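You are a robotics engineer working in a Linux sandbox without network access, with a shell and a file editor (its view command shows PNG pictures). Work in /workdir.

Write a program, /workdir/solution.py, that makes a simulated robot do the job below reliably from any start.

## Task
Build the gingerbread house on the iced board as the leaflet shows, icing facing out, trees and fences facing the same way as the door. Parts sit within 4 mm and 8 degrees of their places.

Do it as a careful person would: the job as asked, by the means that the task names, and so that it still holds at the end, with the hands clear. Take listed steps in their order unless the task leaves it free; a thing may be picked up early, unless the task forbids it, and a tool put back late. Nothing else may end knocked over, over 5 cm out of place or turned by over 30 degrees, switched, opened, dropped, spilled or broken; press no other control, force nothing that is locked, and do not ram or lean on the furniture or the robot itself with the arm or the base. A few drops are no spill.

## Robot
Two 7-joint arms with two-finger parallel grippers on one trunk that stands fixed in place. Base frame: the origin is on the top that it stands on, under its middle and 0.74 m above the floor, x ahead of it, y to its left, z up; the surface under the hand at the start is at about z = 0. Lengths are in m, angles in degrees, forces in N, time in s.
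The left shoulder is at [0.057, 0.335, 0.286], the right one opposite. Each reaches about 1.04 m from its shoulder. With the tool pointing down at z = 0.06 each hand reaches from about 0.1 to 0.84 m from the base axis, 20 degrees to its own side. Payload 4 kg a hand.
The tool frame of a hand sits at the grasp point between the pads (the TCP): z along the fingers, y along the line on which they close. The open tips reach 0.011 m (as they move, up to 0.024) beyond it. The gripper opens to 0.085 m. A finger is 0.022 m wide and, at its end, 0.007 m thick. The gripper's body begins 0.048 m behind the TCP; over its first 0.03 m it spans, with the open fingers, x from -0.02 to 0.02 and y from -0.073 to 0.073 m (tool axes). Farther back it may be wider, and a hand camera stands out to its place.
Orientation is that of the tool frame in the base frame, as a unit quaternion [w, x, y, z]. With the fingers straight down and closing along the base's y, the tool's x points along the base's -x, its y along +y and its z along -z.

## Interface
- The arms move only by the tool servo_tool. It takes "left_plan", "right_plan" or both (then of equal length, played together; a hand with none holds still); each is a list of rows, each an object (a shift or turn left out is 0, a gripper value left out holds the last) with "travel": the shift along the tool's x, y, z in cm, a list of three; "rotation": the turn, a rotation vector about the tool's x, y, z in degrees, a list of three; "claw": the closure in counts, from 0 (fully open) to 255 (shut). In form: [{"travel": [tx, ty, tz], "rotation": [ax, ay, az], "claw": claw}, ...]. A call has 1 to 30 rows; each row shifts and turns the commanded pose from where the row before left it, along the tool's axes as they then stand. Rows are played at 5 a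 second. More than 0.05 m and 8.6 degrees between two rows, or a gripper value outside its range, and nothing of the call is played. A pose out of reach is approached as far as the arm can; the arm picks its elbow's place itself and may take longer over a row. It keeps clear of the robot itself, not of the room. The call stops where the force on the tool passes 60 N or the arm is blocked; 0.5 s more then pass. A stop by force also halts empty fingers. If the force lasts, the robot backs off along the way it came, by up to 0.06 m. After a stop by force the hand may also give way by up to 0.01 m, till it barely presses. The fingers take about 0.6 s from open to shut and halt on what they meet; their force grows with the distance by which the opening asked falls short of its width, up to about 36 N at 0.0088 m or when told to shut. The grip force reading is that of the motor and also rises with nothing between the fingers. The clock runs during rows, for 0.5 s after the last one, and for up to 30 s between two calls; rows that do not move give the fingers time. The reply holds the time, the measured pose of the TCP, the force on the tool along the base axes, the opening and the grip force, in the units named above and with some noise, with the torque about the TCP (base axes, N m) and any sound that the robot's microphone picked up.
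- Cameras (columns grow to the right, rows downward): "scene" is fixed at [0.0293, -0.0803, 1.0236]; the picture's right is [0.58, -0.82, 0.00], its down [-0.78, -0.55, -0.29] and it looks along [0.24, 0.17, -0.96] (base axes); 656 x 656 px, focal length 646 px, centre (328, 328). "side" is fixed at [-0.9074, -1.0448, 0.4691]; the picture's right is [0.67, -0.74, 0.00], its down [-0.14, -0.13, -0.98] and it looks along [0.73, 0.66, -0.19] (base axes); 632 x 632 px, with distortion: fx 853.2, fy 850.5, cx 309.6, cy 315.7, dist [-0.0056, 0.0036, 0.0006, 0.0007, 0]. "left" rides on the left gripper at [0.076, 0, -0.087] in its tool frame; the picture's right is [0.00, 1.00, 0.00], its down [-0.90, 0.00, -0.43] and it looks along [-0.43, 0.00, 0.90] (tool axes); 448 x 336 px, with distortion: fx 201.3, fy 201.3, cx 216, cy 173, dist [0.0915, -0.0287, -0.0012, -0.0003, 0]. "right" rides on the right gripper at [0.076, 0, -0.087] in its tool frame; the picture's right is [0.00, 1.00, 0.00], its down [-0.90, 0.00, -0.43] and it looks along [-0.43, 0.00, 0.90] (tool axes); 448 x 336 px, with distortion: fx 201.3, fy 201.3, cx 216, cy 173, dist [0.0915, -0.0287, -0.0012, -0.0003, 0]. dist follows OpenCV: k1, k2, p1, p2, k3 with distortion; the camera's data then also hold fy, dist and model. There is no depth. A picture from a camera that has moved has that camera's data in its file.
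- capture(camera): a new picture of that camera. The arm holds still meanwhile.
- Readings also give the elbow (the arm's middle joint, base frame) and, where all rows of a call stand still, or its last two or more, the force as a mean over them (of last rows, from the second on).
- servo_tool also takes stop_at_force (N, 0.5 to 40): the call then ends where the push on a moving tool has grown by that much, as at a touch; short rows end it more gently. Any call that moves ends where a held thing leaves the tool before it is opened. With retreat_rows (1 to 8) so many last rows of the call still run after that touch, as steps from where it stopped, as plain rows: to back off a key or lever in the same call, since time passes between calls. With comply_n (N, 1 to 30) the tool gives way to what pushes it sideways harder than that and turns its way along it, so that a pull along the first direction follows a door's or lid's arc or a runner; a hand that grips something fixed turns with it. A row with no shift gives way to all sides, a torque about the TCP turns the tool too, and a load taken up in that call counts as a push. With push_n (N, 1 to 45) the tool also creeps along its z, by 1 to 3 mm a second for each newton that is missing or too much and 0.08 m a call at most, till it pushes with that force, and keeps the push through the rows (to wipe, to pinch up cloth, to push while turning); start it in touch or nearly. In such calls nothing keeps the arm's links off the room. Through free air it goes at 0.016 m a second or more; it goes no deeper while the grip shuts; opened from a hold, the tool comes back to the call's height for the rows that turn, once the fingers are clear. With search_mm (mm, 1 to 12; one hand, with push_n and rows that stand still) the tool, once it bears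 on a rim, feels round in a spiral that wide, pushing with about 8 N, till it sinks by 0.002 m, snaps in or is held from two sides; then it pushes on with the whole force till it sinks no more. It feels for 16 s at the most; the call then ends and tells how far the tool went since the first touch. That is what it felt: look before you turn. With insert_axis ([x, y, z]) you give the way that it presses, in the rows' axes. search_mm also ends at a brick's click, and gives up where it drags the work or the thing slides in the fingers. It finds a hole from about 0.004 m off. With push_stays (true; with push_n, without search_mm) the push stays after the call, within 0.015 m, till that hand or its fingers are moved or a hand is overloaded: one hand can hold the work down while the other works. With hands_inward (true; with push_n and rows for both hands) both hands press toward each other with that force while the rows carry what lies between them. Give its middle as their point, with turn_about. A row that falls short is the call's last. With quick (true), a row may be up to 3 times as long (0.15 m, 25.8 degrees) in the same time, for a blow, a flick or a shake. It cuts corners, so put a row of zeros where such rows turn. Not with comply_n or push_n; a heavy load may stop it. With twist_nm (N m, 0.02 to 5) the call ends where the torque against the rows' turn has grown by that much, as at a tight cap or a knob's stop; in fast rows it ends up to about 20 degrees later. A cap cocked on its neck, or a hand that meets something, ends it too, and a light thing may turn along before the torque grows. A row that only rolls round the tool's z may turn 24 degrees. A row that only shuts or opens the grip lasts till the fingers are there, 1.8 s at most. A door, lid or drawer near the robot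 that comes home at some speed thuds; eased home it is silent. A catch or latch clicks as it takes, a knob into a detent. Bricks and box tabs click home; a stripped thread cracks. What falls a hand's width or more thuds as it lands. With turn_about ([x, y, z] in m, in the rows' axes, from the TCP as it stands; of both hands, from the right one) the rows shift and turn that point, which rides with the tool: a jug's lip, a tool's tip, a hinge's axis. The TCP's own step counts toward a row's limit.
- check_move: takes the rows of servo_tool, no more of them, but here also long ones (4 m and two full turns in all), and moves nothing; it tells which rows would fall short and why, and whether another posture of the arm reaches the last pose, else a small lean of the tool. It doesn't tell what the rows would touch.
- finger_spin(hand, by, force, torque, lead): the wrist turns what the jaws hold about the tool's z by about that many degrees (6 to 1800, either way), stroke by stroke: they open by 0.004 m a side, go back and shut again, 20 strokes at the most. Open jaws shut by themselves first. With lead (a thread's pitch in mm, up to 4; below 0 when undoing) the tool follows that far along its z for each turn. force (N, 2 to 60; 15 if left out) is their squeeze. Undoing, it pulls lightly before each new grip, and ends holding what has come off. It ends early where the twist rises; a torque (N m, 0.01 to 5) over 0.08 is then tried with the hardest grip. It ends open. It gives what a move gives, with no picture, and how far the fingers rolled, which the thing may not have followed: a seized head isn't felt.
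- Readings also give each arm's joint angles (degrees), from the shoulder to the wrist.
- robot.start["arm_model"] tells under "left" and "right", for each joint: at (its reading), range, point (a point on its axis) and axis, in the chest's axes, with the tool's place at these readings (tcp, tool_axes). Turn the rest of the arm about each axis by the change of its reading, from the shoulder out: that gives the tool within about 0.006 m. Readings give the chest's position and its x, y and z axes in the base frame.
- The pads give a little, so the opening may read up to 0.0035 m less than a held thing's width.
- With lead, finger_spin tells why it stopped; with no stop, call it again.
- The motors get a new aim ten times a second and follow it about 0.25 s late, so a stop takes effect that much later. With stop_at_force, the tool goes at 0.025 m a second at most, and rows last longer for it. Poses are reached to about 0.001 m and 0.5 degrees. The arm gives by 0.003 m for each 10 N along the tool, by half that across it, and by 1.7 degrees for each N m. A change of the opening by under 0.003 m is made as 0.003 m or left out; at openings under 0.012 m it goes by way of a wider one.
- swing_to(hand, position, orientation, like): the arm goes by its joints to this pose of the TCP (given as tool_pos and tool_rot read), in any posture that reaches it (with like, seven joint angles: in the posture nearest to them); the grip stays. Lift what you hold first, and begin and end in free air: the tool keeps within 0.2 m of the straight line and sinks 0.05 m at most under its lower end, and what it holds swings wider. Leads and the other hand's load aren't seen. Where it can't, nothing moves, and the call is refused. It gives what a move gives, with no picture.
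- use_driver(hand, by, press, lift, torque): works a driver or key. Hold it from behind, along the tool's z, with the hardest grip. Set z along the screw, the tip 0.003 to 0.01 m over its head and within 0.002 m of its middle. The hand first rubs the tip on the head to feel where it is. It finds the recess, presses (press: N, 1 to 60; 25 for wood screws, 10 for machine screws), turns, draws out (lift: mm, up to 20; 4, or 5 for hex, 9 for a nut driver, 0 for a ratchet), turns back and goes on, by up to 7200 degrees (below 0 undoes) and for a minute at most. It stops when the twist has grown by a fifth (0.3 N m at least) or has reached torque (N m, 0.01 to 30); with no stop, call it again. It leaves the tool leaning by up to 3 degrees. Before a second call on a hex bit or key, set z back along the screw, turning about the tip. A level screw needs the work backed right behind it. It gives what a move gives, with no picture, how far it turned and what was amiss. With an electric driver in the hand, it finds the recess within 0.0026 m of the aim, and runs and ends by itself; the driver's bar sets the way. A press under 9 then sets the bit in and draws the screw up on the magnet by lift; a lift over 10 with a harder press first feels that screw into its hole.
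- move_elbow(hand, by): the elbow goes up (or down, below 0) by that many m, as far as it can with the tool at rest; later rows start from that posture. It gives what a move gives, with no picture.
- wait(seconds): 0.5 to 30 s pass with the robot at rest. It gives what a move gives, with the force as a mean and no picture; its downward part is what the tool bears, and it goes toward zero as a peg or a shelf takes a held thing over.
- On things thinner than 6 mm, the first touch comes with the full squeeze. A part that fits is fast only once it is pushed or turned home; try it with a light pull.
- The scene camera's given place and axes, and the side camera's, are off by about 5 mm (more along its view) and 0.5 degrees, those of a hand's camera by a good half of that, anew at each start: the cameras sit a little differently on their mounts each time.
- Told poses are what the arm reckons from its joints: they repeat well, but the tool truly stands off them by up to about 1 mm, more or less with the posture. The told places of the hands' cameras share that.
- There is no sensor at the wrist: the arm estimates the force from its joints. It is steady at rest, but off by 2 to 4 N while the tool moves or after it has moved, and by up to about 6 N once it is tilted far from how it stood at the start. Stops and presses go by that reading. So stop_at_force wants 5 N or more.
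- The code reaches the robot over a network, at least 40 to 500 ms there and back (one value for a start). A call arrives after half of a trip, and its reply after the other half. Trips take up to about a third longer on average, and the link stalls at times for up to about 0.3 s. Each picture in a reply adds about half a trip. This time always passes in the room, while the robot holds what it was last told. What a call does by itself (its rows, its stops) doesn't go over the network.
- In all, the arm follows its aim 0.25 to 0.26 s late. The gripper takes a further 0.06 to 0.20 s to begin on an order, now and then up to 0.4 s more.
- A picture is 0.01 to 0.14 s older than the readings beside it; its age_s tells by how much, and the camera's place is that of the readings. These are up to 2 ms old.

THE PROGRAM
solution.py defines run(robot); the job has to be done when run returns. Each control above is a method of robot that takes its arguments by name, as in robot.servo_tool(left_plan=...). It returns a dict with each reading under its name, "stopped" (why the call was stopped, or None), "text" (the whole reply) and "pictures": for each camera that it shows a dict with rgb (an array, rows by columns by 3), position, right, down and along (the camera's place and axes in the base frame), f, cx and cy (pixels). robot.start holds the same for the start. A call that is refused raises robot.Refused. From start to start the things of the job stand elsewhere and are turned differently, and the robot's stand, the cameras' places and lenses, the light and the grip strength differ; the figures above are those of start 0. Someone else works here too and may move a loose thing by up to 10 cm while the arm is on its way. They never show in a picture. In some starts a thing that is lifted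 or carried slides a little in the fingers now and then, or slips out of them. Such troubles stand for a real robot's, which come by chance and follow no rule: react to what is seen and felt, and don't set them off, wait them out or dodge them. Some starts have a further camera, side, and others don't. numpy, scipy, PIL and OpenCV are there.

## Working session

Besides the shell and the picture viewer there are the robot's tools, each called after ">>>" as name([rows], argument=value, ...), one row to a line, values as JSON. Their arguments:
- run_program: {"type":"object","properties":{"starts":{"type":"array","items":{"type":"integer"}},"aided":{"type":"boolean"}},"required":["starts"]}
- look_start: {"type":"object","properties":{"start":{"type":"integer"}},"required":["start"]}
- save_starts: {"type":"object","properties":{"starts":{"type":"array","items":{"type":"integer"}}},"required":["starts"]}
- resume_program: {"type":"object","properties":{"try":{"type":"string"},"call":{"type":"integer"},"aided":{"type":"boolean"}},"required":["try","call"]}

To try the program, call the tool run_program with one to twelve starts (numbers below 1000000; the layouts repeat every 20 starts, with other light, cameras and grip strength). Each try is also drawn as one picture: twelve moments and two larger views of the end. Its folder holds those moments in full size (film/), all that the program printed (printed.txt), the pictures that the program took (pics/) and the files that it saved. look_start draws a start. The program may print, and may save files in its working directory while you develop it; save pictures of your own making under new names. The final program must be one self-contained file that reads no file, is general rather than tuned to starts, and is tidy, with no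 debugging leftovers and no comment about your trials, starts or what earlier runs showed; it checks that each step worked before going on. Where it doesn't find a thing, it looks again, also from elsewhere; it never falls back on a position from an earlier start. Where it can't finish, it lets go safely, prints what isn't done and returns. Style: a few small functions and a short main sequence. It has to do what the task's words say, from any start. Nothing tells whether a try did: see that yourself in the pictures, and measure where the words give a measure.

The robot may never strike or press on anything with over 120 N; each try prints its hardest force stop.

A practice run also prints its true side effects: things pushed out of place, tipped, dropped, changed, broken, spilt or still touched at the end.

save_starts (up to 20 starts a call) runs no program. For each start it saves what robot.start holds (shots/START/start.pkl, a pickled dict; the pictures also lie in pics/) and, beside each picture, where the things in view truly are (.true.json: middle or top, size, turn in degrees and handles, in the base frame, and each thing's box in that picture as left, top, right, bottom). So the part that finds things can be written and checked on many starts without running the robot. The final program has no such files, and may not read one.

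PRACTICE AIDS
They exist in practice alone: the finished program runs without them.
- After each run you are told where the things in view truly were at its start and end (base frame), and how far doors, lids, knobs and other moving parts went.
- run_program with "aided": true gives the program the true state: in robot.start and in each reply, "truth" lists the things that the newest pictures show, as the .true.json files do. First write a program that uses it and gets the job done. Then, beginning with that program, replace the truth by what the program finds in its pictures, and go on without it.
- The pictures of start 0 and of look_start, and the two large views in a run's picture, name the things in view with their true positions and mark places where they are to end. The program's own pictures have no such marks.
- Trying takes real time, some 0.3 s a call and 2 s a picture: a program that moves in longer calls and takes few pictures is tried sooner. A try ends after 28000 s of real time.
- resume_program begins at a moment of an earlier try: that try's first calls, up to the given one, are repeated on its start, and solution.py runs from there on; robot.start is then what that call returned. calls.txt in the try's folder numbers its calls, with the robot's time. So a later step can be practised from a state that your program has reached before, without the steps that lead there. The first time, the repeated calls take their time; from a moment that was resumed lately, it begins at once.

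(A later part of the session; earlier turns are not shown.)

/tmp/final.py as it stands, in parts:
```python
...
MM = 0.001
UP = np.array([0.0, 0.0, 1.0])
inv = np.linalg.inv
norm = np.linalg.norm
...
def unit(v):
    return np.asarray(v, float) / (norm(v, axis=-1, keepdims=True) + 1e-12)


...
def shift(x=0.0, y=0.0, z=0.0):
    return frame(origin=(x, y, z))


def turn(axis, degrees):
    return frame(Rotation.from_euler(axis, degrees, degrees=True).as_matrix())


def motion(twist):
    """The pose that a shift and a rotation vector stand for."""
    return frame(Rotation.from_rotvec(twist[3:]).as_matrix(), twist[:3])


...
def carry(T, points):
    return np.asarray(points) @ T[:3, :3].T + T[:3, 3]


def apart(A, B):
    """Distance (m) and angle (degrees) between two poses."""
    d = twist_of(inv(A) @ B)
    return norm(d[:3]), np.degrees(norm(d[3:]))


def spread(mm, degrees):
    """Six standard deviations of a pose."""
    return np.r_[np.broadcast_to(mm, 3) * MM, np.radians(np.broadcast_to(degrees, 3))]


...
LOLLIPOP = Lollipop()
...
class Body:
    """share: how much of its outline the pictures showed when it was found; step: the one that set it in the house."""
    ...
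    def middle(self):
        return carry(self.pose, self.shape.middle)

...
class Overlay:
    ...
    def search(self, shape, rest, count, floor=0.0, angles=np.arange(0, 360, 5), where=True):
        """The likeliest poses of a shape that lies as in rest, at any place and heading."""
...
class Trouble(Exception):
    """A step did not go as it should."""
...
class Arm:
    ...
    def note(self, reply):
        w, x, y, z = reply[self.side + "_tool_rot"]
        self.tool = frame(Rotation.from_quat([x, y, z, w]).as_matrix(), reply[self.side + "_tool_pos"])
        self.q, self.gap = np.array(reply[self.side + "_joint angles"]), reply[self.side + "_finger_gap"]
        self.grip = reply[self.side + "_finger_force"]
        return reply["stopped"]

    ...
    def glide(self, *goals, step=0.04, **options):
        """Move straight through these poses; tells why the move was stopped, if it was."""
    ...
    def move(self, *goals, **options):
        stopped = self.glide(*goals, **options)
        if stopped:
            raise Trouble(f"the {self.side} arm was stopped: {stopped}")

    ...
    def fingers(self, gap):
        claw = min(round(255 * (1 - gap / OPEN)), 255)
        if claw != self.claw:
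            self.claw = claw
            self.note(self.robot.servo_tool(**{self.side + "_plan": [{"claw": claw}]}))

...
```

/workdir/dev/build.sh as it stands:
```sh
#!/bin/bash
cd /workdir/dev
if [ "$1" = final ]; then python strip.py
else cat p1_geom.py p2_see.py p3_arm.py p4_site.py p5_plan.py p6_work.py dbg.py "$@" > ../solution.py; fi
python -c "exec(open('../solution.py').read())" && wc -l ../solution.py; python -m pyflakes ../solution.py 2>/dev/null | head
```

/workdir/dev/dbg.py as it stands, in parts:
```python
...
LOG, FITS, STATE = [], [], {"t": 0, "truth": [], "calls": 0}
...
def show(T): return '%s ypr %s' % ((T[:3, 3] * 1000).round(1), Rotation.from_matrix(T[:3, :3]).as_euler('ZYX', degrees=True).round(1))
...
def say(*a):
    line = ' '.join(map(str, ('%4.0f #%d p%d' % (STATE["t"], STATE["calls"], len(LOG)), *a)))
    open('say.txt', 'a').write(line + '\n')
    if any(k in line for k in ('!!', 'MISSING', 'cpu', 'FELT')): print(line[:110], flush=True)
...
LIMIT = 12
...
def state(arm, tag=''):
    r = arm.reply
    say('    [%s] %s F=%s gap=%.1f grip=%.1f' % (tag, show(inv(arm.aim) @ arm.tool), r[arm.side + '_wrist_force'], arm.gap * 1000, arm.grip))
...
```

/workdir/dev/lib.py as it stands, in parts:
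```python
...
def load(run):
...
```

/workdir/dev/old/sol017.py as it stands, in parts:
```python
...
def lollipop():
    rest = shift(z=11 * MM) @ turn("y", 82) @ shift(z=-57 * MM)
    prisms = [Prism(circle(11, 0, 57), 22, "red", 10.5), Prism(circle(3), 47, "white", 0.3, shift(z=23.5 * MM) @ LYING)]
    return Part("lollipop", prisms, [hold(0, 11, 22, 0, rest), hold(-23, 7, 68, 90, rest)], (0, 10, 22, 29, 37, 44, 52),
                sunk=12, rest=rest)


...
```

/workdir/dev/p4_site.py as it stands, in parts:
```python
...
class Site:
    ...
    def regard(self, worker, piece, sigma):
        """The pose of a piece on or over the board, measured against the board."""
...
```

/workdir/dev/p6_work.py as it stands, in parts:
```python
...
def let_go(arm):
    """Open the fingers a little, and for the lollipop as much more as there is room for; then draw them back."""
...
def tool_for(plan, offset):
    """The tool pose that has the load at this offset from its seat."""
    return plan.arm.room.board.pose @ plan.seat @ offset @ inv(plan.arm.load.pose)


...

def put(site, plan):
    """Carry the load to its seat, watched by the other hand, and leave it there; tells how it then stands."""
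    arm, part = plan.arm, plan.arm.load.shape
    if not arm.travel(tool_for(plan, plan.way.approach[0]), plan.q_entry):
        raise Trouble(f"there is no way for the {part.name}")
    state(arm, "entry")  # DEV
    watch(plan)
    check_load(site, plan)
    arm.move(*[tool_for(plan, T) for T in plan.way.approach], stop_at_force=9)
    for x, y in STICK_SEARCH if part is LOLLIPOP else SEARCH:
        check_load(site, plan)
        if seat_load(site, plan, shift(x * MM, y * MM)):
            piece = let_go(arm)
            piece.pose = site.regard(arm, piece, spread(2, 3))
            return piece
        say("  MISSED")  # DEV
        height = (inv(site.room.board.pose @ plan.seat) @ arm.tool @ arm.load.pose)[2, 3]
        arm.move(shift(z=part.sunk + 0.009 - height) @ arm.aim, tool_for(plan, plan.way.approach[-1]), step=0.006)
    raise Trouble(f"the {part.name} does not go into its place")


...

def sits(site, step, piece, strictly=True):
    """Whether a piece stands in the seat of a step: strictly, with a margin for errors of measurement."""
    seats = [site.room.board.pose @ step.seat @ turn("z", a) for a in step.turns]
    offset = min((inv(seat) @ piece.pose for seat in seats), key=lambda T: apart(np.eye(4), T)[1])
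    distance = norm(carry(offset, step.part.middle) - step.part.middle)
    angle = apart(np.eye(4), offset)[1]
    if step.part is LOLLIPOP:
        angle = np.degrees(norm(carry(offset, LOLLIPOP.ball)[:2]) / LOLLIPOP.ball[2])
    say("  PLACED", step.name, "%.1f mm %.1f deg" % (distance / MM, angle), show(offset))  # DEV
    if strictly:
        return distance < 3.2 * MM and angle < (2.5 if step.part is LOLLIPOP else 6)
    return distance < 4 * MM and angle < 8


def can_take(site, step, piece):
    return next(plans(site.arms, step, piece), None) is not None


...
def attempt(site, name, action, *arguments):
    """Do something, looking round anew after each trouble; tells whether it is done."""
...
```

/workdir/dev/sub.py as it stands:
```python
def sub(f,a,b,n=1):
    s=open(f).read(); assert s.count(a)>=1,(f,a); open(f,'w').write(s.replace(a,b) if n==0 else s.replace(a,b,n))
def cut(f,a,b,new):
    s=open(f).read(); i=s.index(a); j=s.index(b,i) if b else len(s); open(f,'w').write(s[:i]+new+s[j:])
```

```bash
cd /workdir; cut -c1-210 runs/073_start121/say.txt | grep -v "  board " | head -130
```

```text
 929 #536 p1   refit lollipop [-0.  -0.1 -0.5] ypr [-0.  0. -0.] 66/66 
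 929 #536 p1   PLACED lollipop 264.0 mm 252.5 deg [-184.8  211.3   -2.2] ypr [ 8.6 82.2  3.9]
 929 #536 p1   plan right cost 1.3 tilt 10 [-57.3   0.   12.7] ypr [-180.  -88.    0.] [  28.   34.   36.  122.  -23.   40. -135.] [ 76.  35.   2. 111.   3.  24. -16.]
 964 #541 p2   refit lollipop [-0.2 -0.1 -0.4] ypr [ 0.   0.  -0.2] 66/66 
 966 #542 p2     [around] [0.6 0.3 0.4] ypr [ 0.2 -0.  -0.1] F=[0.6, -1.1, 1.5] gap=37.4 grip=0.1
 968 #543 p2     [shut] [0.4 0.3 0.3] ypr [ 0.2 -0.  -0.1] F=[0.6, -1.2, 1.6] gap=21.7 grip=29.4
 969 #544 p2     [lifted] [ 0.1 -0.1  0. ] ypr [ 0.2 -0.  -0.1] F=[0.4, -0.9, -0.8] gap=21.7 grip=29.1
 984 #550 p2     [open] [-0.   0.5  0.7] ypr [ 0.   0.  -0.1] F=[0.2, -0.2, -0.8] gap=33.9 grip=0.1
1006 #559 p3   refit lollipop [ 0.1  0.1 -0.3] ypr [-0.   0.  -0.1] 66/66 
1006 #559 p3   plan left cost 8.9 tilt 44 [31.3  0.  61.5] ypr [180. -38. 180.] [-28.  53. -44. 142. -27.  15. 139.] [ 99.  32.   8. 123.  92.  24.  44.]
1032 #564 p4   refit lollipop [-0.4  0.4  0.3] ypr [ 0.   0.  -0.1] 66/66 
1035 #565 p4     [around] [0.5 0.1 0. ] ypr [ 0.2 -0.1 -0.1] F=[1.0, -0.4, 0.6] gap=37.4 grip=0.1
1036 #566 p4     [shut] [ 0.6  0.1 -0.1] ypr [ 0.2 -0.1 -0.1] F=[0.9, -0.5, 0.7] gap=21.7 grip=29.4
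1038 #567 p4     [lifted] [ 0.5 -0.2 -0.8] ypr [ 0.2 -0.1 -0.1] F=[1.4, 0.4, -1.4] gap=21.7 grip=29.4
1050 #571 p4     [entry] [0.6 0.9 0.7] ypr [ 0.1 -0.1  0. ] F=[0.6, 0.7, 0.3] gap=21.7 grip=29.4
1059 #575 p4   watch [ 0.02 -0.15  0.11] [ -69.   41.  -60.  134.  -21.   50. -117.]
1059 #577 p6   regard lollipop [ 1.6 -0.3  1.5] ypr [ 0.  -0.7 -0.3] 69/92 
1059 #577 p6     at [ 1.9  0.3 40.6] ypr [-0.1 -0.8 -0.3] F [0.6, 0.7, 0.3] grip 29.4
1061 #580 p8   regard lollipop [-0.2  0.4 -0.3] ypr [ 0.   0.9 -0. ] 65/92 
1061 #580 p8     at [-0.6  0.4 17. ] ypr [-0.   0.9  0. ] F [1.5, -0.1, 0.9] grip 29.6
1064 #584 p8     [poised] [0.3 0.4 0.6] ypr [ 0.2  0.2 -0.1] F=[1.1, -0.2, 0.7] gap=21.7 grip=28.8
1066 #585 p8     [in] [0.5 0.2 1. ] ypr [ 0.2  0.1 -0.3] F=[1.9, 0.2, 0.6] gap=21.7 grip=29.1
1066 #587 p10   regard lollipop [-0.6 -0.1  0.2] ypr [0.  0.3 0.1] 57/70 
1066 #587 p10     at [-0.5  0.5  6.6] ypr [0.1 0.4 0.4] F [1.9, 0.2, 0.6] grip 29.1
1067 #588 p10     [seated] [0.2 0.1 0.1] ypr [ 0.1  0.1 -0.2] F=[0.9, 0.4, 0.7] gap=21.7 grip=29.0
1067 #590 p12   regard lollipop [ 0.4  0.1 -0.2] ypr [ 0.  -0.6  0.1] 48/56 
1067 #590 p12     at [-0.1  0.4  0.9] ypr [ 0.1 -0.2  0.5] F [0.9, 0.4, 0.7] grip 29.0
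1069 #591 p12     [PUSHED] [-0.1  0.2  0.1] ypr [-0.   0.1 -0.1] F=[-0.2, 0.2, -0.4] gap=21.7 grip=29.3
1070 #592 p12     [open] [-0.2  0.2 -0. ] ypr [-0.   0.1 -0.1] F=[0.4, 0.3, -0.2] gap=33.9 grip=0.1
1073 #595 p14   regard lollipop [-0.8 -0.9 -0.9] ypr [ 0.2 -2.4 -3.1] 71/83 
1073 #595 p14   PLACED lollipop 2.7 mm 5.0 deg [-0.9 -0.8  0.2] ypr [ 0.3  0.5 -5.8]
1073 #595 p14   PLACED lollipop 2.7 mm 5.0 deg [-0.9 -0.8  0.2] ypr [ 0.3  0.5 -5.8]
1073 #595 p14 AGAIN
1073 #595 p14 TROUBLE no hand can take the lollipop
1193 #642 p29 board [ 239.1 -137.9   18.4] ypr [-88.3  -0.   -0. ] 1878/1908
1193 #642 p29   found fence [ 241.4 -451.4    6.6] ypr [95.2 -0.  -0. ] 0.89 
1193 #642 p29   found fence [ 232.6 -352.     6.6] ypr [95.2 -0.   0. ] 0.88 
1193 #642 p29   found lollipop [ 187.2 -165.8    6.7] ypr [-43.2   0.   -5.7] 0.78 
1193 #642 p29 TROUBLE no hand can take the lollipop
1273 #682 p44 board [ 238.9 -137.8   18.7] ypr [-88.3   0.   -0. ] 1930/1972
1273 #682 p44   found fence [ 241.4 -451.     6.8] ypr [95. -0. -0.] 0.89 
1273 #682 p44   found fence [ 232.4 -351.9    6.5] ypr [95.2 -0.  -0. ] 0.85 
1273 #682 p44   found lollipop [ 187.9 -166.3    6.8] ypr [-43.2  -0.9  -5.6] 0.74 
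1273 #682 p44 TROUBLE no hand can take the lollipop
1354 #721 p59 board [ 239.  -137.8   18.8] ypr [-88.3   0.   -0. ] 1902/1941
1354 #721 p59   found fence [ 241.4 -451.3    6.9] ypr [95. -0. -0.] 0.91 
1354 #721 p59   found fence [ 232.5 -351.9    6.6] ypr [95.2 -0.  -0. ] 0.84 
1354 #721 p59   found lollipop [ 188.1 -166.5    6.8] ypr [-43.1  -1.3  -5.7] 0.77 
1354 #721 p59 TROUBLE no hand can take the lollipop
1437 #763 p74 board [ 238.9 -137.8   18.9] ypr [-88.3   0.   -0. ] 1918/1956
1437 #763 p74   found fence [ 241.3 -451.     7.1] ypr [95.2 -0.  -0. ] 0.88 
1437 #763 p74   found fence [ 232.3 -351.8    7. ] ypr [95.2 -0.   0. ] 0.85 
1437 #763 p74   found lollipop [ 188.3 -167.1    7. ] ypr [-43.1  -1.9  -5.8] 0.80 
1437 #763 p74 TROUBLE no hand can take the lollipop
1522 #805 p89 board [ 239.1 -137.9   18.8] ypr [-88.3   0.   -0. ] 1848/1884
1522 #805 p89   found fence [ 241.6 -451.2    7.2] ypr [95.2 -0.   0. ] 0.92 
1522 #805 p89   found fence [ 232.6 -351.8    7.2] ypr [95.2 -0.1  0. ] 0.82 
1522 #805 p89   found lollipop [ 188.  -167.2    6.9] ypr [-43.1  -1.7  -6. ] 0.81 
1522 #805 p89 TROUBLE no hand can take the lollipop
1522 #805 p89 AGAIN
1605 #845 p104 board [ 239.  -137.9   18.9] ypr [-88.3   0.   -0. ] 1952/2057
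1605 #845 p104   found fence [ 241.3 -451.3    7.2] ypr [95.1  0.   0. ] 0.89 
1605 #845 p104   found fence [ 232.4 -351.9    7.3] ypr [95.2 -0.1  0. ] 0.87 
1605 #845 p104   found tree [ 189.5 -205.2    5.7] ypr [-87.8   0.    0.1] 0.79 
1605 #845 p104   found lollipop [ 188.  -167.2    7.1] ypr [-43.2  -1.7  -6.1] 0.78 
1605 #845 p104 TROUBLE no hand can take the tree
1693 #881 p119 board [ 239.  -137.8   18.9] ypr [-88.3   0.   -0. ] 1938/2041
1693 #881 p119   found fence [ 241.4 -451.2    7.2] ypr [95.  0.  0.] 0.91 
1693 #881 p119   found fence [ 232.5 -352.     6.6] ypr [95. -0.  0.] 0.86 
1693 #881 p119   found tree [ 189.4 -205.     5.6] ypr [-88.4   0.    0.1] 0.79 
1693 #881 p119   found lollipop [ 188.1 -167.2    7. ] ypr [-43.2  -1.8  -6.2] 0.78 
1693 #881 p119 TROUBLE no hand can take the tree
1784 #918 p134 board [ 238.9 -137.9   18.8] ypr [-88.3   0.   -0. ] 2002/2120
1784 #918 p134   found fence [ 241.5 -451.     7.2] ypr [95.1  0.   0. ] 0.89 
1784 #918 p134   found fence [ 232.4 -352.1    6.5] ypr [95.2  0.   0. ] 0.87 
1784 #918 p134   found tree [ 189.2 -205.1    5.4] ypr [-88.4   0.    0.1] 0.77 
1784 #918 p134   found lollipop [ 188.2 -167.5    7. ] ypr [-43.2  -2.1  -6.1] 0.77 
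1784 #918 p134 TROUBLE no hand can take the tree
1874 #954 p149 board [ 238.9 -137.8   18.9] ypr [-88.3   0.   -0. ] 1951/2057
1874 #954 p149   found fence [ 241.4 -451.3    7.2] ypr [95.2  0.   0. ] 0.90 
1874 #954 p149   found fence [ 232.4 -352.     6.6] ypr [95.1 -0.   0. ] 0.85 
1874 #954 p149   found tree [ 189.3 -205.     5.8] ypr [-88.    0.    0.1] 0.79 
1874 #954 p149   found lollipop [ 187.8 -167.3    6.9] ypr [-43.2  -1.8  -6.3] 0.78 
1874 #954 p149 TROUBLE no hand can take the tree
1961 #991 p164 board [ 238.9 -137.8   18.8] ypr [-88.3   0.    0. ] 1987/2096
1961 #991 p164   found fence [ 241.4 -451.1    7.2] ypr [95.2  0.   0. ] 0.91 
1961 #991 p164   found fence [ 232.4 -351.9    6.6] ypr [95.1 -0.   0. ] 0.86 
1961 #991 p164   found tree [ 189.4 -205.     5.7] ypr [-87.9   0.1   0.1] 0.76 
1961 #991 p164   found lollipop [ 188.1 -167.4    7. ] ypr [-43.4  -2.   -6.3] 0.79 
1961 #991 p164 TROUBLE no hand can take the tree
2052 #1028 p179 board [ 239.  -137.8   18.9] ypr [-88.3   0.   -0. ] 1897/2000
2052 #1028 p179   found fence [ 241.4 -451.2    7.3] ypr [95.1  0.1  0. ] 0.91 
2052 #1028 p179   found fence [ 232.4 -351.9    7. ] ypr [95.2 -0.   0. ] 0.85 
2052 #1028 p179   found tree [ 189.3 -205.     5.6] ypr [-88.4   0.1   0.1] 0.79 
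2052 #1028 p179   found lollipop [ 187.9 -167.2    7.1] ypr [-43.4  -1.8  -6.2] 0.81 
2052 #1028 p179 TROUBLE no hand can take the tree
2052 #1028 p179 AGAIN
2142 #1065 p194 board [ 239.  -137.9   18.9] ypr [-88.3   0.    0. ] 2015/2184
2142 #1065 p194   found fence [ 241.4 -451.3    6.2] ypr [95.2  0.   0. ] 0.90 
2142 #1065 p194   found fence [ 232.4 -352.1    6.6] ypr [95.2  0.   0. ] 0.87 
2142 #1065 p194   found tree [185.6 -73.4   5.3] ypr [-88.1   0.3   0.4] 0.82 
2142 #1065 p194   found tree [ 189.4 -205.2    5.7] ypr [-88.    0.    0.1] 0.79 
2142 #1065 p194   found lollipop [ 188.  -167.3    7.3] ypr [-43.5  -1.8  -6.3] 0.79 
2158 #1068 p195   refit lollipop [-0.2  0.2 -0.2] ypr [0. 0. 0.] 28/34 
2158 #1068 p195   PLACED lollipop 2.6 mm 5.2 deg [ 1.4 -1.1  0.2] ypr [-0.2 -1.8 -6.3]
2165 #1071 p195 cpu 468
2165 #1071 p195   PLACED door gable 0.5 mm 0.3 deg [-0.4  0.5 -0.3] ypr [-0.1  0.1  0.2]
2165 #1071 p195   PLACED window gable 0.5 mm 0.6 deg [ 0.3  0.9 -0.3] ypr [-0.1 -0.3  0.6]
2165 #1071 p195   PLACED left wall 1.0 mm 0.6 deg [ 0.8  0.9 -0.2] ypr [ 0.5 -0.1  0.4]
2165 #1071 p195   PLACED right wall 0.9 mm 1.0 deg [-0.1  1.2 -0.3] ypr [-0.7  0.4  0.6]
2165 #1071 p195   PLACED left roof slab 0.8 mm 0.6 deg [ 0.1 -0.8 -0.3] ypr [-0.  -0.2 -0.5]
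2165 #1071 p195   PLACED right roof slab 1.5 mm 4.5 deg [ 0.8  0.1 -0.8] ypr [0.1 0.9 4.5]
2165 #1071 p195   PLACED chimney 1.0 mm 1.9 deg [-0.2  0.6 -0.9] ypr [-0.6  0.3  1.8]
2165 #1071 p195   PLACED lollipop 2.6 mm 5.2 deg [ 1.4 -1.1  0.2] ypr [-0.2 -1.8 -6.3]
```

```bash
cd /workdir; cat > dev/t66.py <<'E'
import re,glob,numpy as np
from scipy.spatial.transform import Rotation as R
np.set_printoptions(precision=1,suppress=True)
def pose(l):
    m=re.search(r'\[([^\]]*)\] ypr \[([^\]]*)\]',l); return np.array(m[1].split(),float),R.from_euler('ZYX',np.array(m[2].split(),float),degrees=True)
for f in sorted(glob.glob('runs/*/say.txt')):
    at=None; lol=False; plan=None
    for l in open(f):
        if 'STEP' in l: lol='lollipop' in l
        if not lol: continue
        if ' plan ' in l: plan=l
        if '[open]' in l: op=re.search(r'F=.*gap=[\d.]+',l)[0]
        if '[seated]' in l: se=re.search(r'F=.*\]',l)[0]
        if ' at [' in l: at=l
        if 'PLACED lollipop' in l and at:
            p,r=pose(at); b=p+r.apply([0,0,57]); p2,r2=pose(l); b2=p2+r2.apply([0,0,57]); h=pose(plan)[1]
            z=h.inv().apply([0,0,1]); x=h.inv().apply([1,0,0])
            print('LEAN' if np.hypot(*b2[:2])>2 else '    ',f[5:-8].ljust(13),'tool z',z.round(2),'held foot',p,'ball',b[:2],'after',b2[:2],se,op)
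            at=None
E
python dev/t66.py | sort -s -k1,1 | cut -c1-220 | awk '/LEAN/{print;next} {n++; if(n%3==0)print}'
```

```text
Traceback (most recent call last):
  File "/workdir/dev/t66.py", line 18, in <module>
    print('LEAN' if np.hypot(*b2[:2])>2 else '    ',f[5:-8].ljust(13),'tool z',z.round(2),'held foot',p,'ball',b[:2],'after',b2[:2],se,op)
                                                                                                                                       ^^
NameError: name 'op' is not defined. Did you mean: 'np'?
```

```bash
cd /workdir; sed -i "s/at=None; lol=False; plan=None/at=None; lol=False; plan=None; op=se=''/" dev/t66.py; python dev/t66.py | sort -s -k1,1 | cut -c1-220 | awk '/LEAN/{print;next} {n++; if(n%3==0)print}'
```

```text
     022_start1    tool z [ 0.6 -0.  -0.8] held foot [-1.5 -0.1  0.4] ball [-1.7  0.1] after [-0.5  0.1] F=[2.4, -2.8, 3.2] 
     026_start31   tool z [ 0.3  0.  -1. ] held foot [ 1.6 -0.7 -0.1] ball [-0.1 -0.2] after [-0.3 -0.1] F=[0.9, 1.6, 0.2] 
     029_start35   tool z [ 0.9 -0.  -0.5] held foot [ 1.2  0.5 -0.4] ball [-0.1  0.4] after [-0.5  0.5] F=[1.2, -0.2, 1.2] 
     031_start38   tool z [ 0.9 -0.  -0.5] held foot [-0.3 -0.1  0.5] ball [-0.5  0.1] after [-0.6  0.1] F=[-0.3, 2.7, -2.8] 
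     031_start47   tool z [ 0.7  0.  -0.7] held foot [ 0.4 -0.5  0.6] ball [-0.6 -0.9] after [-0.5  0.2] F=[-1.7, 1.4, 0.8] 
     033_start42   tool z [ 0.5  0.  -0.9] held foot [ 1.1 -0.3  0.1] ball [0.7 0.3] after [0.1 0.3] F=[-3.7, 1.2, -1.8] 
     033_start48   tool z [ 0.9  0.  -0.5] held foot [-0.3  1.  -0.2] ball [-0.   0.2] after [-0.6  0.5] F=[1.5, 0.4, 3.2] 
     033_start51   tool z [ 0.9  0.  -0.5] held foot [-1.9  0.4  0.4] ball [-0.7  0.5] after [0.  0.5] F=[0.6, -0.2, -0.2] 
     034_start62   tool z [ 0.5 -0.  -0.9] held foot [ 0.1 -0.5  0.1] ball [0.7 0.2] after [-1.   0.2] F=[1.4, -1.1, 2.2] 
     041_start52   tool z [ 0.9 -0.  -0.5] held foot [1.2 0.7 0.1] ball [ 1.4 -0.8] after [-0.6  0.5] F=[0.9, -0.4, 0.6] F=[0.9, -0.2, 0.7] gap=33.9
     041_start58   tool z [ 0.9 -0.  -0.5] held foot [-0.4  0.3  0.3] ball [-0.2  0.7] after [0.1 0.5] F=[2.3, -1.4, -1.4] F=[2.2, -1.2, -1.4] gap=33.9
     041_start62   tool z [ 0.3 -0.  -1. ] held foot [ 0.7 -0.1  0.4] ball [-0.1 -0.7] after [-0.4  0.2] F=[1.3, -2.4, 2.7] F=[1.4, -2.5, 2.1] gap=32.8
     056_start116  tool z [ 0.9  0.  -0.5] held foot [-0.6  0.1  0. ] ball [-0.7 -0.2] after [-0.5  0.4] F=[1.2, 0.3, 0.5] F=[1.1, 0.3, 0.7] gap=34.0
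     070_start138  tool z [ 0.9  0.  -0.3] held foot [ 0.2 -0.9  0.5] ball [ 0.  -0.8] after [ 0. -0.] F=[2.8, -0.7, -0.9] F=[2.8, -0.6, -0.7] gap=33.8
     070_start157  tool z [ 0.7  0.  -0.7] held foot [-1.2  0.8  0.6] ball [-1.  0.] after [ 0.2 -0.1] F=[-0.6, 2.1, -0.2] F=[-0.6, 2.2, -0.2] gap=33.9
LEAN 022_start3    tool z [ 0.9  0.  -0.5] held foot [-0.7  0.4  0.7] ball [-1.1  0.1] after [ 1.4 -2.4] F=[-0.5, -0.6, 2.0] 
LEAN 023_start12   tool z [ 0.9  0.  -0.5] held foot [ 1.9 -0.6  0.5] ball [ 1.  -0.1] after [ 2.4 -1.1] F=[-0.5, 0.2, 1.7] 
LEAN 026_start28   tool z [ 0.9 -0.  -0.5] held foot [ 0.2  0.  -0.5] ball [-0.7  0.3] after [-3.6  1.2] F=[-0.3, -2.5, 0.2] 
LEAN 026_start31   tool z [ 0.9 -0.  -0.5] held foot [-0.2  0.2 -0.5] ball [-1.7  0.5] after [-4.5  2.2] F=[0.0, 3.2, -1.3] 
LEAN 029_start33   tool z [ 0.8  0.  -0.6] held foot [-0.3 -0.2  0.6] ball [-0.2  0.1] after [-4.8  0.1] F=[0.0, 0.7, 1.2] 
LEAN 031_start39   tool z [ 0.8  0.  -0.6] held foot [-0.7  1.2  0. ] ball [-0.7 -0.1] after [-3.7  0.1] F=[-0.5, 1.0, 0.0] 
LEAN 031_start45   tool z [ 0.9 -0.  -0.5] held foot [ 1.   0.4 -0.1] ball [ 0.5 -0.2] after [3.5 1.1] F=[-0.1, 2.2, 2.4] 
LEAN 033_start46   tool z [ 0.9 -0.  -0.5] held foot [-0.3  0.4  0.3] ball [-2.   0.2] after [-3.   0.6] F=[0.3, -0.3, 1.1] 
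LEAN 034_start52   tool z [ 0.8 -0.  -0.6] held foot [ 2.5 -0.   0.9] ball [ 0.8 -0.4] after [-4.7  1. ] F=[0.4, 0.7, 1.9] 
LEAN 034_start52   tool z [ 0.3  0.  -1. ] held foot [1.5 0.4 1.3] ball [ 0.5 -0.3] after [ 0.5 -3.8] F=[-0.6, 2.2, 0.1] 
LEAN 034_start53   tool z [ 0.8 -0.  -0.6] held foot [ 0.3 -0.2  0.9] ball [0.8 0.2] after [-4.6  0.2] F=[0.4, -1.1, -0.5] 
LEAN 034_start53   tool z [ 0.5 -0.  -0.9] held foot [ 0.7 -0.2 -0.2] ball [ 0.4 -0.1] after [ 2.2 -0.4] F=[-0.6, -0.4, 0.0] 
LEAN 034_start66   tool z [ 0.9  0.  -0.5] held foot [-0.7 -0.4  0.1] ball [-0.2 -0.7] after [3.1 2. ] F=[-3.1, -0.6, -1.1] 
LEAN 041_start60   tool z [ 0.9 -0.  -0.5] held foot [-1.3  0.6  0.3] ball [-1.3  0.9] after [-1.9 -4.2] F=[-1.8, 1.8, 0.3] F=[-1.8, 1.9, 0.5] gap=32.7
LEAN 041_start62   tool z [ 0.5  0.  -0.9] held foot [1.8 0.  0.3] ball [-0.1 -0.1] after [-3.5 -1.9] F=[0.4, -2.3, 4.2] F=[1.4, -1.4, 3.3] gap=33.3
LEAN 049_start56   tool z [ 0.9 -0.  -0.5] held foot [-0.1  0.4  0.1] ball [-0.6 -0.1] after [-3.7  1. ] F=[-1.9, 0.0, 2.1] F=[-2.4, 0.1, 2.1] gap=33.2
LEAN 050_start56   tool z [ 0.9  0.  -0.5] held foot [0.3 0.2 1.1] ball [ 0.5 -0.5] after [-2.5 -1.2] F=[-2.2, 0.2, 1.3] F=[-2.0, 0.3, 1.2] gap=33.5
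LEAN 070_start121  tool z [ 0.6  0.  -0.8] held foot [-0.1  0.1  0.2] ball [0.2 0.5] after [-3.4 -1.1] F=[0.4, 0.2, 1.6] F=[0.5, 0.2, 1.6] gap=33.9
```

```bash
cd /workdir/dev; cp old/071/p6_work.py p6_work.py; python - <<'E'
from sub import *
f='p6_work.py'
sub(f,'''def put(site, plan):
''','''def lean_of(lollipop, seat):
    """How far the lollipop's ball is from where it belongs."""
    return carry(lollipop.pose, LOLLIPOP.ball) - carry(seat, LOLLIPOP.ball)


def leave(site, plan):
    """Let go of the seated load; tells how it then stands. A lollipop that tips in its hole is stood up again."""
    arm, tool = plan.arm, plan.arm.aim
    for goes_left in (3, 2, 1, 0):
        piece = let_go(arm)
        piece.pose = site.regard(arm, piece, spread(2, 3))
        seat = site.room.board.pose @ plan.seat
        if piece.shape is LOLLIPOP: say("  LEAN", carry(inv(seat) @ piece.pose, LOLLIPOP.ball) * 1000)  # DEV
        if piece.shape is not LOLLIPOP or not goes_left or not 2 * MM < norm(lean_of(piece, seat)) < 8 * MM:
            return piece
        stand_up(arm, piece, seat, tool)


def stand_up(arm, lollipop, seat, tool):
    """Right the lollipop by its ball without drawing it out of its hole; tool: the pose in which it was held upright.

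    The fingers right it along their line as they shut. Across that line the hand does, and only goes back from that pose.
    """
    across = unit(np.cross(tool[:3, 1], UP))
    lean = across * (across @ lean_of(lollipop, seat))
    back = lean * (lean @ tool[:3, 2] < 0)
    arm.move(shift(*back) @ tool, step=0.004, stop_at_force=6)
    arm.fingers(0.013)
    state(arm, "regripped")  # DEV
    arm.glide(shift(*back - lean) @ tool, step=0.002, stop_at_force=7)
    state(arm, "righted")  # DEV
    arm.room.loose.remove(lollipop)
    arm.load = Body(LOLLIPOP, inv(arm.tool) @ seat)


def put(site, plan):
''')
sub(f,'''            piece = let_go(arm)
            piece.pose = site.regard(arm, piece, spread(2, 3))
            return piece
        say("  MISSED")''','''            return leave(site, plan)
        say("  MISSED")''')
cut(f,'def sits(site','def can_take','''def sits(site, step, piece, strictly=True):
    """Whether a piece stands in the seat of a step: strictly, with a margin for errors of measurement.

    The lollipop is judged by its ball, which a lean shifts about twice as far as its middle.
    """
    seats = [site.room.board.pose @ step.seat @ turn("z", a) for a in step.turns]
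    if step.part is LOLLIPOP:
        say("  PLACED lollipop", lean_of(piece, seats[0]) * 1000)  # DEV
        return norm(lean_of(piece, seats[0]) * [0.56, 0.56, 1]) < 4 * MM
    offset = min((inv(seat) @ piece.pose for seat in seats), key=lambda T: apart(np.eye(4), T)[1])
    distance, angle = norm(carry(offset, step.part.middle) - step.part.middle), apart(np.eye(4), offset)[1]
    say("  PLACED", step.name, "%.1f mm %.1f deg" % (distance / MM, angle), show(offset))  # DEV
    return distance < 3.2 * MM and angle < 6 if strictly else distance < 4 * MM and angle < 8


''')
E
cat > r.py <<'E'
RESUME = '/workdir/runs/070_start121/state9.pkl'; LIMIT = 1
def leave(site, plan):
    arm, tool = plan.arm, plan.arm.aim
    for k in range(45):
        style = 'abc'[k % 3] if k >= 3 else 'push'
        if style == 'push':
            x, y = [(4, 0), (0, 4), (-3, -3)][k]; foot = (arm.tool @ arm.load.pose)[:3, 3] + 0.004 * UP
            arm.glide(shift(*foot) @ motion(np.r_[0, 0, 0, -y / 53, x / 53, 0]) @ shift(*-foot) @ arm.aim, step=0.002, stop_at_force=7)
        g = arm.gap
        if style == 'b': arm.fingers(0.0215); state(arm, "light"); arm.gap = g
        if style == 'c': arm.glide(shift(z=0.8 * MM) @ arm.aim)
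        piece = let_go(arm)
        piece.pose = site.regard(arm, piece, spread(2, 3))
        seat = site.room.board.pose @ plan.seat
        say("  LEAN", style, carry(inv(seat) @ piece.pose, LOLLIPOP.ball) * 1000)
        if norm(lean_of(piece, seat)) > 8 * MM or k == 44: return piece
        stand_up(arm, piece, seat, tool)
def build(site, steps):
    attempt(site, "l", carry_out, steps[0])
E
./build.sh r.py
```

```text
2128 ../solution.py
```

>>> resume_program(try="070_start121", call=526)

```text
start 121: the program ran to its end; ended at 1540 s after 427 calls; force stops 0; side effects: none; picture: runs/074_start121/film.png
truly, at the start (base frame, m): iced board middle [0.239, -0.138, 0.009], turned -88.0 degrees; door gable middle [0.371, 0.052, 0.059], turned -94.0 degrees; window gable middle [0.381, 0.192, 0.059], turned -94.0 degrees; gingerbread wall middle [0.321, 0.196, 0.038], turned -94.0 degrees; biscuit tree middle [0.289, -0.318, 0.041], turned -85.0 degrees; biscuit fence middle [0.232, -0.352, 0.025], turned -85.0 degrees; gingerbread wall middle [0.311, 0.056, 0.038], turned -94.0 degrees; biscuit tree middle [0.296, -0.394, 0.041], turned -85.0 degrees; biscuit fence middle [0.241, -0.451, 0.025], turned -85.0 degrees; red lollipop middle [0.393, -0.328, 0.008], turned -69.0 degrees; roof slab middle [0.056, 0.182, 0.012], turned -15.0 degrees; roof slab middle [0.184, 0.031, 0.012], turned -77.0 degrees; biscuit chimney middle [0.404, -0.4, 0.019], turned -86.0 degrees; gingerbread leaflet middle [0.529, -0.13, 0.133], turned -90.0 degrees; chilled dough log middle [0.315, -0.55, 0.04], turned -90.0 degrees; press leaflet middle [0.529, -0.77, 0.133], turned -90.0 degrees
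truly, at the end (base frame, m): iced board middle [0.239, -0.138, 0.009], turned -88.0 degrees; door gable middle [0.229, -0.138, 0.059], turned -88.0 degrees; window gable middle [0.319, -0.135, 0.059], turned 92.0 degrees; gingerbread wall middle [0.275, -0.178, 0.038], turned 2.0 degrees; biscuit tree middle [0.185, -0.074, 0.041], turned -88.0 degrees; biscuit fence middle [0.232, -0.352, 0.025], turned -85.0 degrees; gingerbread wall middle [0.272, -0.095, 0.038], turned -178.0 degrees; biscuit tree middle [0.189, -0.205, 0.041], turned -88.0 degrees; biscuit fence middle [0.241, -0.451, 0.025], turned -85.0 degrees; red lollipop middle [0.187, -0.165, 0.04], turned 43.0 degrees; roof slab middle [0.276, -0.171, 0.098], turned 92.0 degrees; roof slab middle [0.273, -0.102, 0.098], turned -88.0 degrees; biscuit chimney middle [0.274, -0.137, 0.128], turned -88.0 degrees; piston rod middle [0.175, -0.64, 0.05], turned -90.0 degrees; star disc middle [0.175, -0.568, 0.033], turned -90.0 degrees; clear barrel middle [0.315, -0.64, 0.05], turned -90.0 degrees
1066 #585 p8   !! left stopped in row 4 (left hand): the force on the tool changed by as much as was asked; th
1540 #953 p106 cpu 193
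The house is built.
```

```bash
cd /workdir; d=$(ls -d runs/* | tail -1); echo $d; grep "LEAN\|TROUBLE\|!!" $d/say.txt | cut -c1-150; grep -A8 -m4 "LEAN" $d/say.txt | grep -v "  board" | cut -c1-170
```

```text
runs/074_start121
1066 #585 p8   !! left stopped in row 4 (left hand): the force on the tool changed by as much as was asked; the commanded pose now lies on the row's l
1080 #605 p18   LEAN push [ 2.73  2.57 57.01]
1091 #613 p20   LEAN push [-2.74  2.74 57.06]
1102 #621 p22   LEAN push [-0.26 -5.02 57.15]
1111 #628 p24   LEAN a [-0.11  0.48 57.2 ]
1122 #636 p26   LEAN b [-0.04  0.33 57.14]
1133 #644 p28   LEAN c [-0.19  0.74 57.48]
1142 #651 p30   LEAN a [-0.16  0.63 57.27]
1153 #659 p32   LEAN b [-0.19  0.68 57.22]
1164 #667 p34   LEAN c [-0.2   0.62 57.31]
1173 #674 p36   LEAN a [-0.03  0.56 57.26]
1184 #682 p38   LEAN b [-0.16  0.62 57.36]
1195 #690 p40   LEAN c [-0.2   0.7  57.26]
1204 #697 p42   LEAN a [-0.08  0.55 57.28]
1215 #705 p44   LEAN b [-0.04  0.55 57.27]
1226 #713 p46   LEAN c [-0.13  0.67 57.36]
1235 #720 p48   LEAN a [-0.16  0.71 57.32]
1246 #728 p50   LEAN b [-0.19  0.67 57.4 ]
1256 #736 p52   LEAN c [-0.22  0.74 57.42]
1265 #743 p54   LEAN a [-0.21  0.68 57.4 ]
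1276 #751 p56   LEAN b [-0.05  0.54 57.37]
1286 #759 p58   LEAN c [-0.12  0.6  57.34]
1295 #766 p60   LEAN a [-0.09  0.47 57.35]
1305 #774 p62   LEAN b [ 0.03 -0.25 57.24]
1315 #782 p64   LEAN c [ 0.08  0.28 57.35]
1324 #789 p66   LEAN a [ 0.16  0.31 57.27]
1334 #797 p68   LEAN b [ 0.14  0.29 57.42]
1344 #805 p70   LEAN c [ 0.12  0.11 57.37]
1353 #812 p72   LEAN a [-0.16 -0.13 57.31]
1363 #820 p74   LEAN b [-0.17 -0.15 57.18]
1373 #828 p76   LEAN c [ 0.39  4.6  57.05]
1382 #835 p78   LEAN a [-0.4  -0.23 57.26]
1392 #843 p80   LEAN b [-0.26 -0.34 57.15]
1402 #851 p82   LEAN c [-0.21 -0.24 57.24]
1411 #858 p84   LEAN a [-0.37 -0.06 57.3 ]
1421 #866 p86   LEAN b [-0.02 -0.03 57.11]
1431 #874 p88   LEAN c [-1.53 -2.31 56.93]
1440 #881 p90   LEAN a [ 0.13  0.26 57.31]
1450 #889 p92   LEAN b [ 0.08  0.35 57.36]
1460 #897 p94   LEAN c [ 0.22  0.3  57.4 ]
1469 #904 p96   LEAN a [ 0.21  0.22 57.35]
1479 #912 p98   LEAN b [ 0.05  0.26 57.34]
1488 #920 p100   LEAN c [ 0.09  0.2  57.36]
1498 #927 p102   LEAN a [-0.03  0.48 57.31]
1508 #935 p104   LEAN b [ 2.27 -0.31 57.29]
1518 #943 p106   LEAN c [-0.64  0.23 57.26]
1080 #605 p18   LEAN push [ 2.73  2.57 57.01]
1084 #607 p18     [regripped] [ 0.3  1.  -0.3] ypr [0.1 0.3 0.2] F=[1.4, -0.3, 0.7] gap=22.0 grip=29.4
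1085 #608 p18     [righted] [ 0.3  1.1 -0.1] ypr [0.2 0.2 0.1] F=[3.0, -1.1, 0.7] gap=22.0 grip=29.1
1087 #610 p18     [open] [ 0.4  0.6 -0.8] ypr [0.3 0.4 0.2] F=[0.7, -1.2, 0.1] gap=28.0 grip=0.0
1091 #613 p20   regard lollipop [-0.6  0.4 -0.1] ypr [ 0.   1.  -0.1] 80/84 
1091 #613 p20   LEAN push [-2.74  2.74 57.06]
1095 #615 p20     [regripped] [-0.   0.5 -1.7] ypr [0.2 0.1 0.3] F=[-0.9, -2.5, 2.6] gap=22.0 grip=28.8
1096 #616 p20     [righted] [ 0.7  0.2 -2.1] ypr [0.3 0.4 0.3] F=[-1.7, -0.5, 3.8] gap=22.0 grip=28.9
1098 #618 p20     [open] [-0.1  0.8 -0.3] ypr [0.3 0.2 0.3] F=[0.8, 0.2, 0.8] gap=28.0 grip=0.1
1102 #621 p22   regard lollipop [ 0.1 -0.3  0.5] ypr [-0.  -0.9  0.9] 74/82 
1102 #621 p22   LEAN push [-0.26 -5.02 57.15]
1106 #623 p22     [regripped] [ 0.1  0.3 -0.6] ypr [ 0.3  0.3 -0.1] F=[-0.1, 0.3, 0.7] gap=22.0 grip=29.5
1107 #624 p22     [righted] [ 0.3  0.3 -0.8] ypr [ 0.3  0.3 -0.1] F=[-0.1, 0.2, 0.8] gap=22.0 grip=29.0
1108 #625 p22     [open] [ 0.4  0.8 -0.6] ypr [ 0.3  0.3 -0.1] F=[0.4, 0.6, 0.2] gap=33.9 grip=0.1
1111 #628 p24   regard lollipop [1.1 0.3 0.2] ypr [ 0.2 -1.3 -0.3] 71/85 
1111 #628 p24   LEAN a [-0.11  0.48 57.2 ]
1115 #630 p24     [regripped] [-0.1  0.3  0. ] ypr [ 0.3  0.3 -0.1] F=[0.2, 0.7, 0.1] gap=21.7 grip=29.0
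1116 #631 p24     [righted] [ 0.   0.3 -0. ] ypr [ 0.3  0.3 -0.1] F=[0.3, 0.7, 0.1] gap=21.7 grip=29.1
1118 #632 p24     [light] [ 0.   0.3 -0. ] ypr [ 0.3  0.3 -0.1] F=[0.3, 0.7, -0.1] gap=22.0 grip=0.2
1118 #633 p24     [open] [ 0.   0.3 -0. ] ypr [ 0.3  0.3 -0.1] F=[0.2, 0.7, -0.1] gap=33.9 grip=0.1
1122 #636 p26   regard lollipop [0.  0.3 0.2] ypr [ 0.1 -0.  -0.1] 76/86 
1122 #636 p26   LEAN b [-0.04  0.33 57.14]
1126 #638 p26     [regripped] [0.1 0.5 0. ] ypr [ 0.2  0.1 -0.1] F=[0.0, -1.4, 0.3] gap=21.7 grip=29.1
```

```bash
cd /workdir/dev; cat > r.py <<'E'
DROPS = [1]
def seat_load(site, plan, aside, seat_load=seat_load):
    arm = plan.arm
    if arm.load.shape is LOLLIPOP and DROPS:
        DROPS.clear()
        a = np.random.default_rng(int(STATE["t"] * 10)).uniform(0, 6.28)
        arm.glide(tool_for(plan, shift(0.006 * np.cos(a), 0.006 * np.sin(a), 0.018)))
        arm.fingers(0.03); arm.glide(arm.aim @ shift(z=-0.035)); arm.note(arm.robot.wait(seconds=1.5)); arm.fingers(0.013)
        say("DROPPED")
        raise Trouble("dropped by the test")
    return seat_load(site, plan, aside)
E
./build.sh r.py
```

```text
2120 ../solution.py
```

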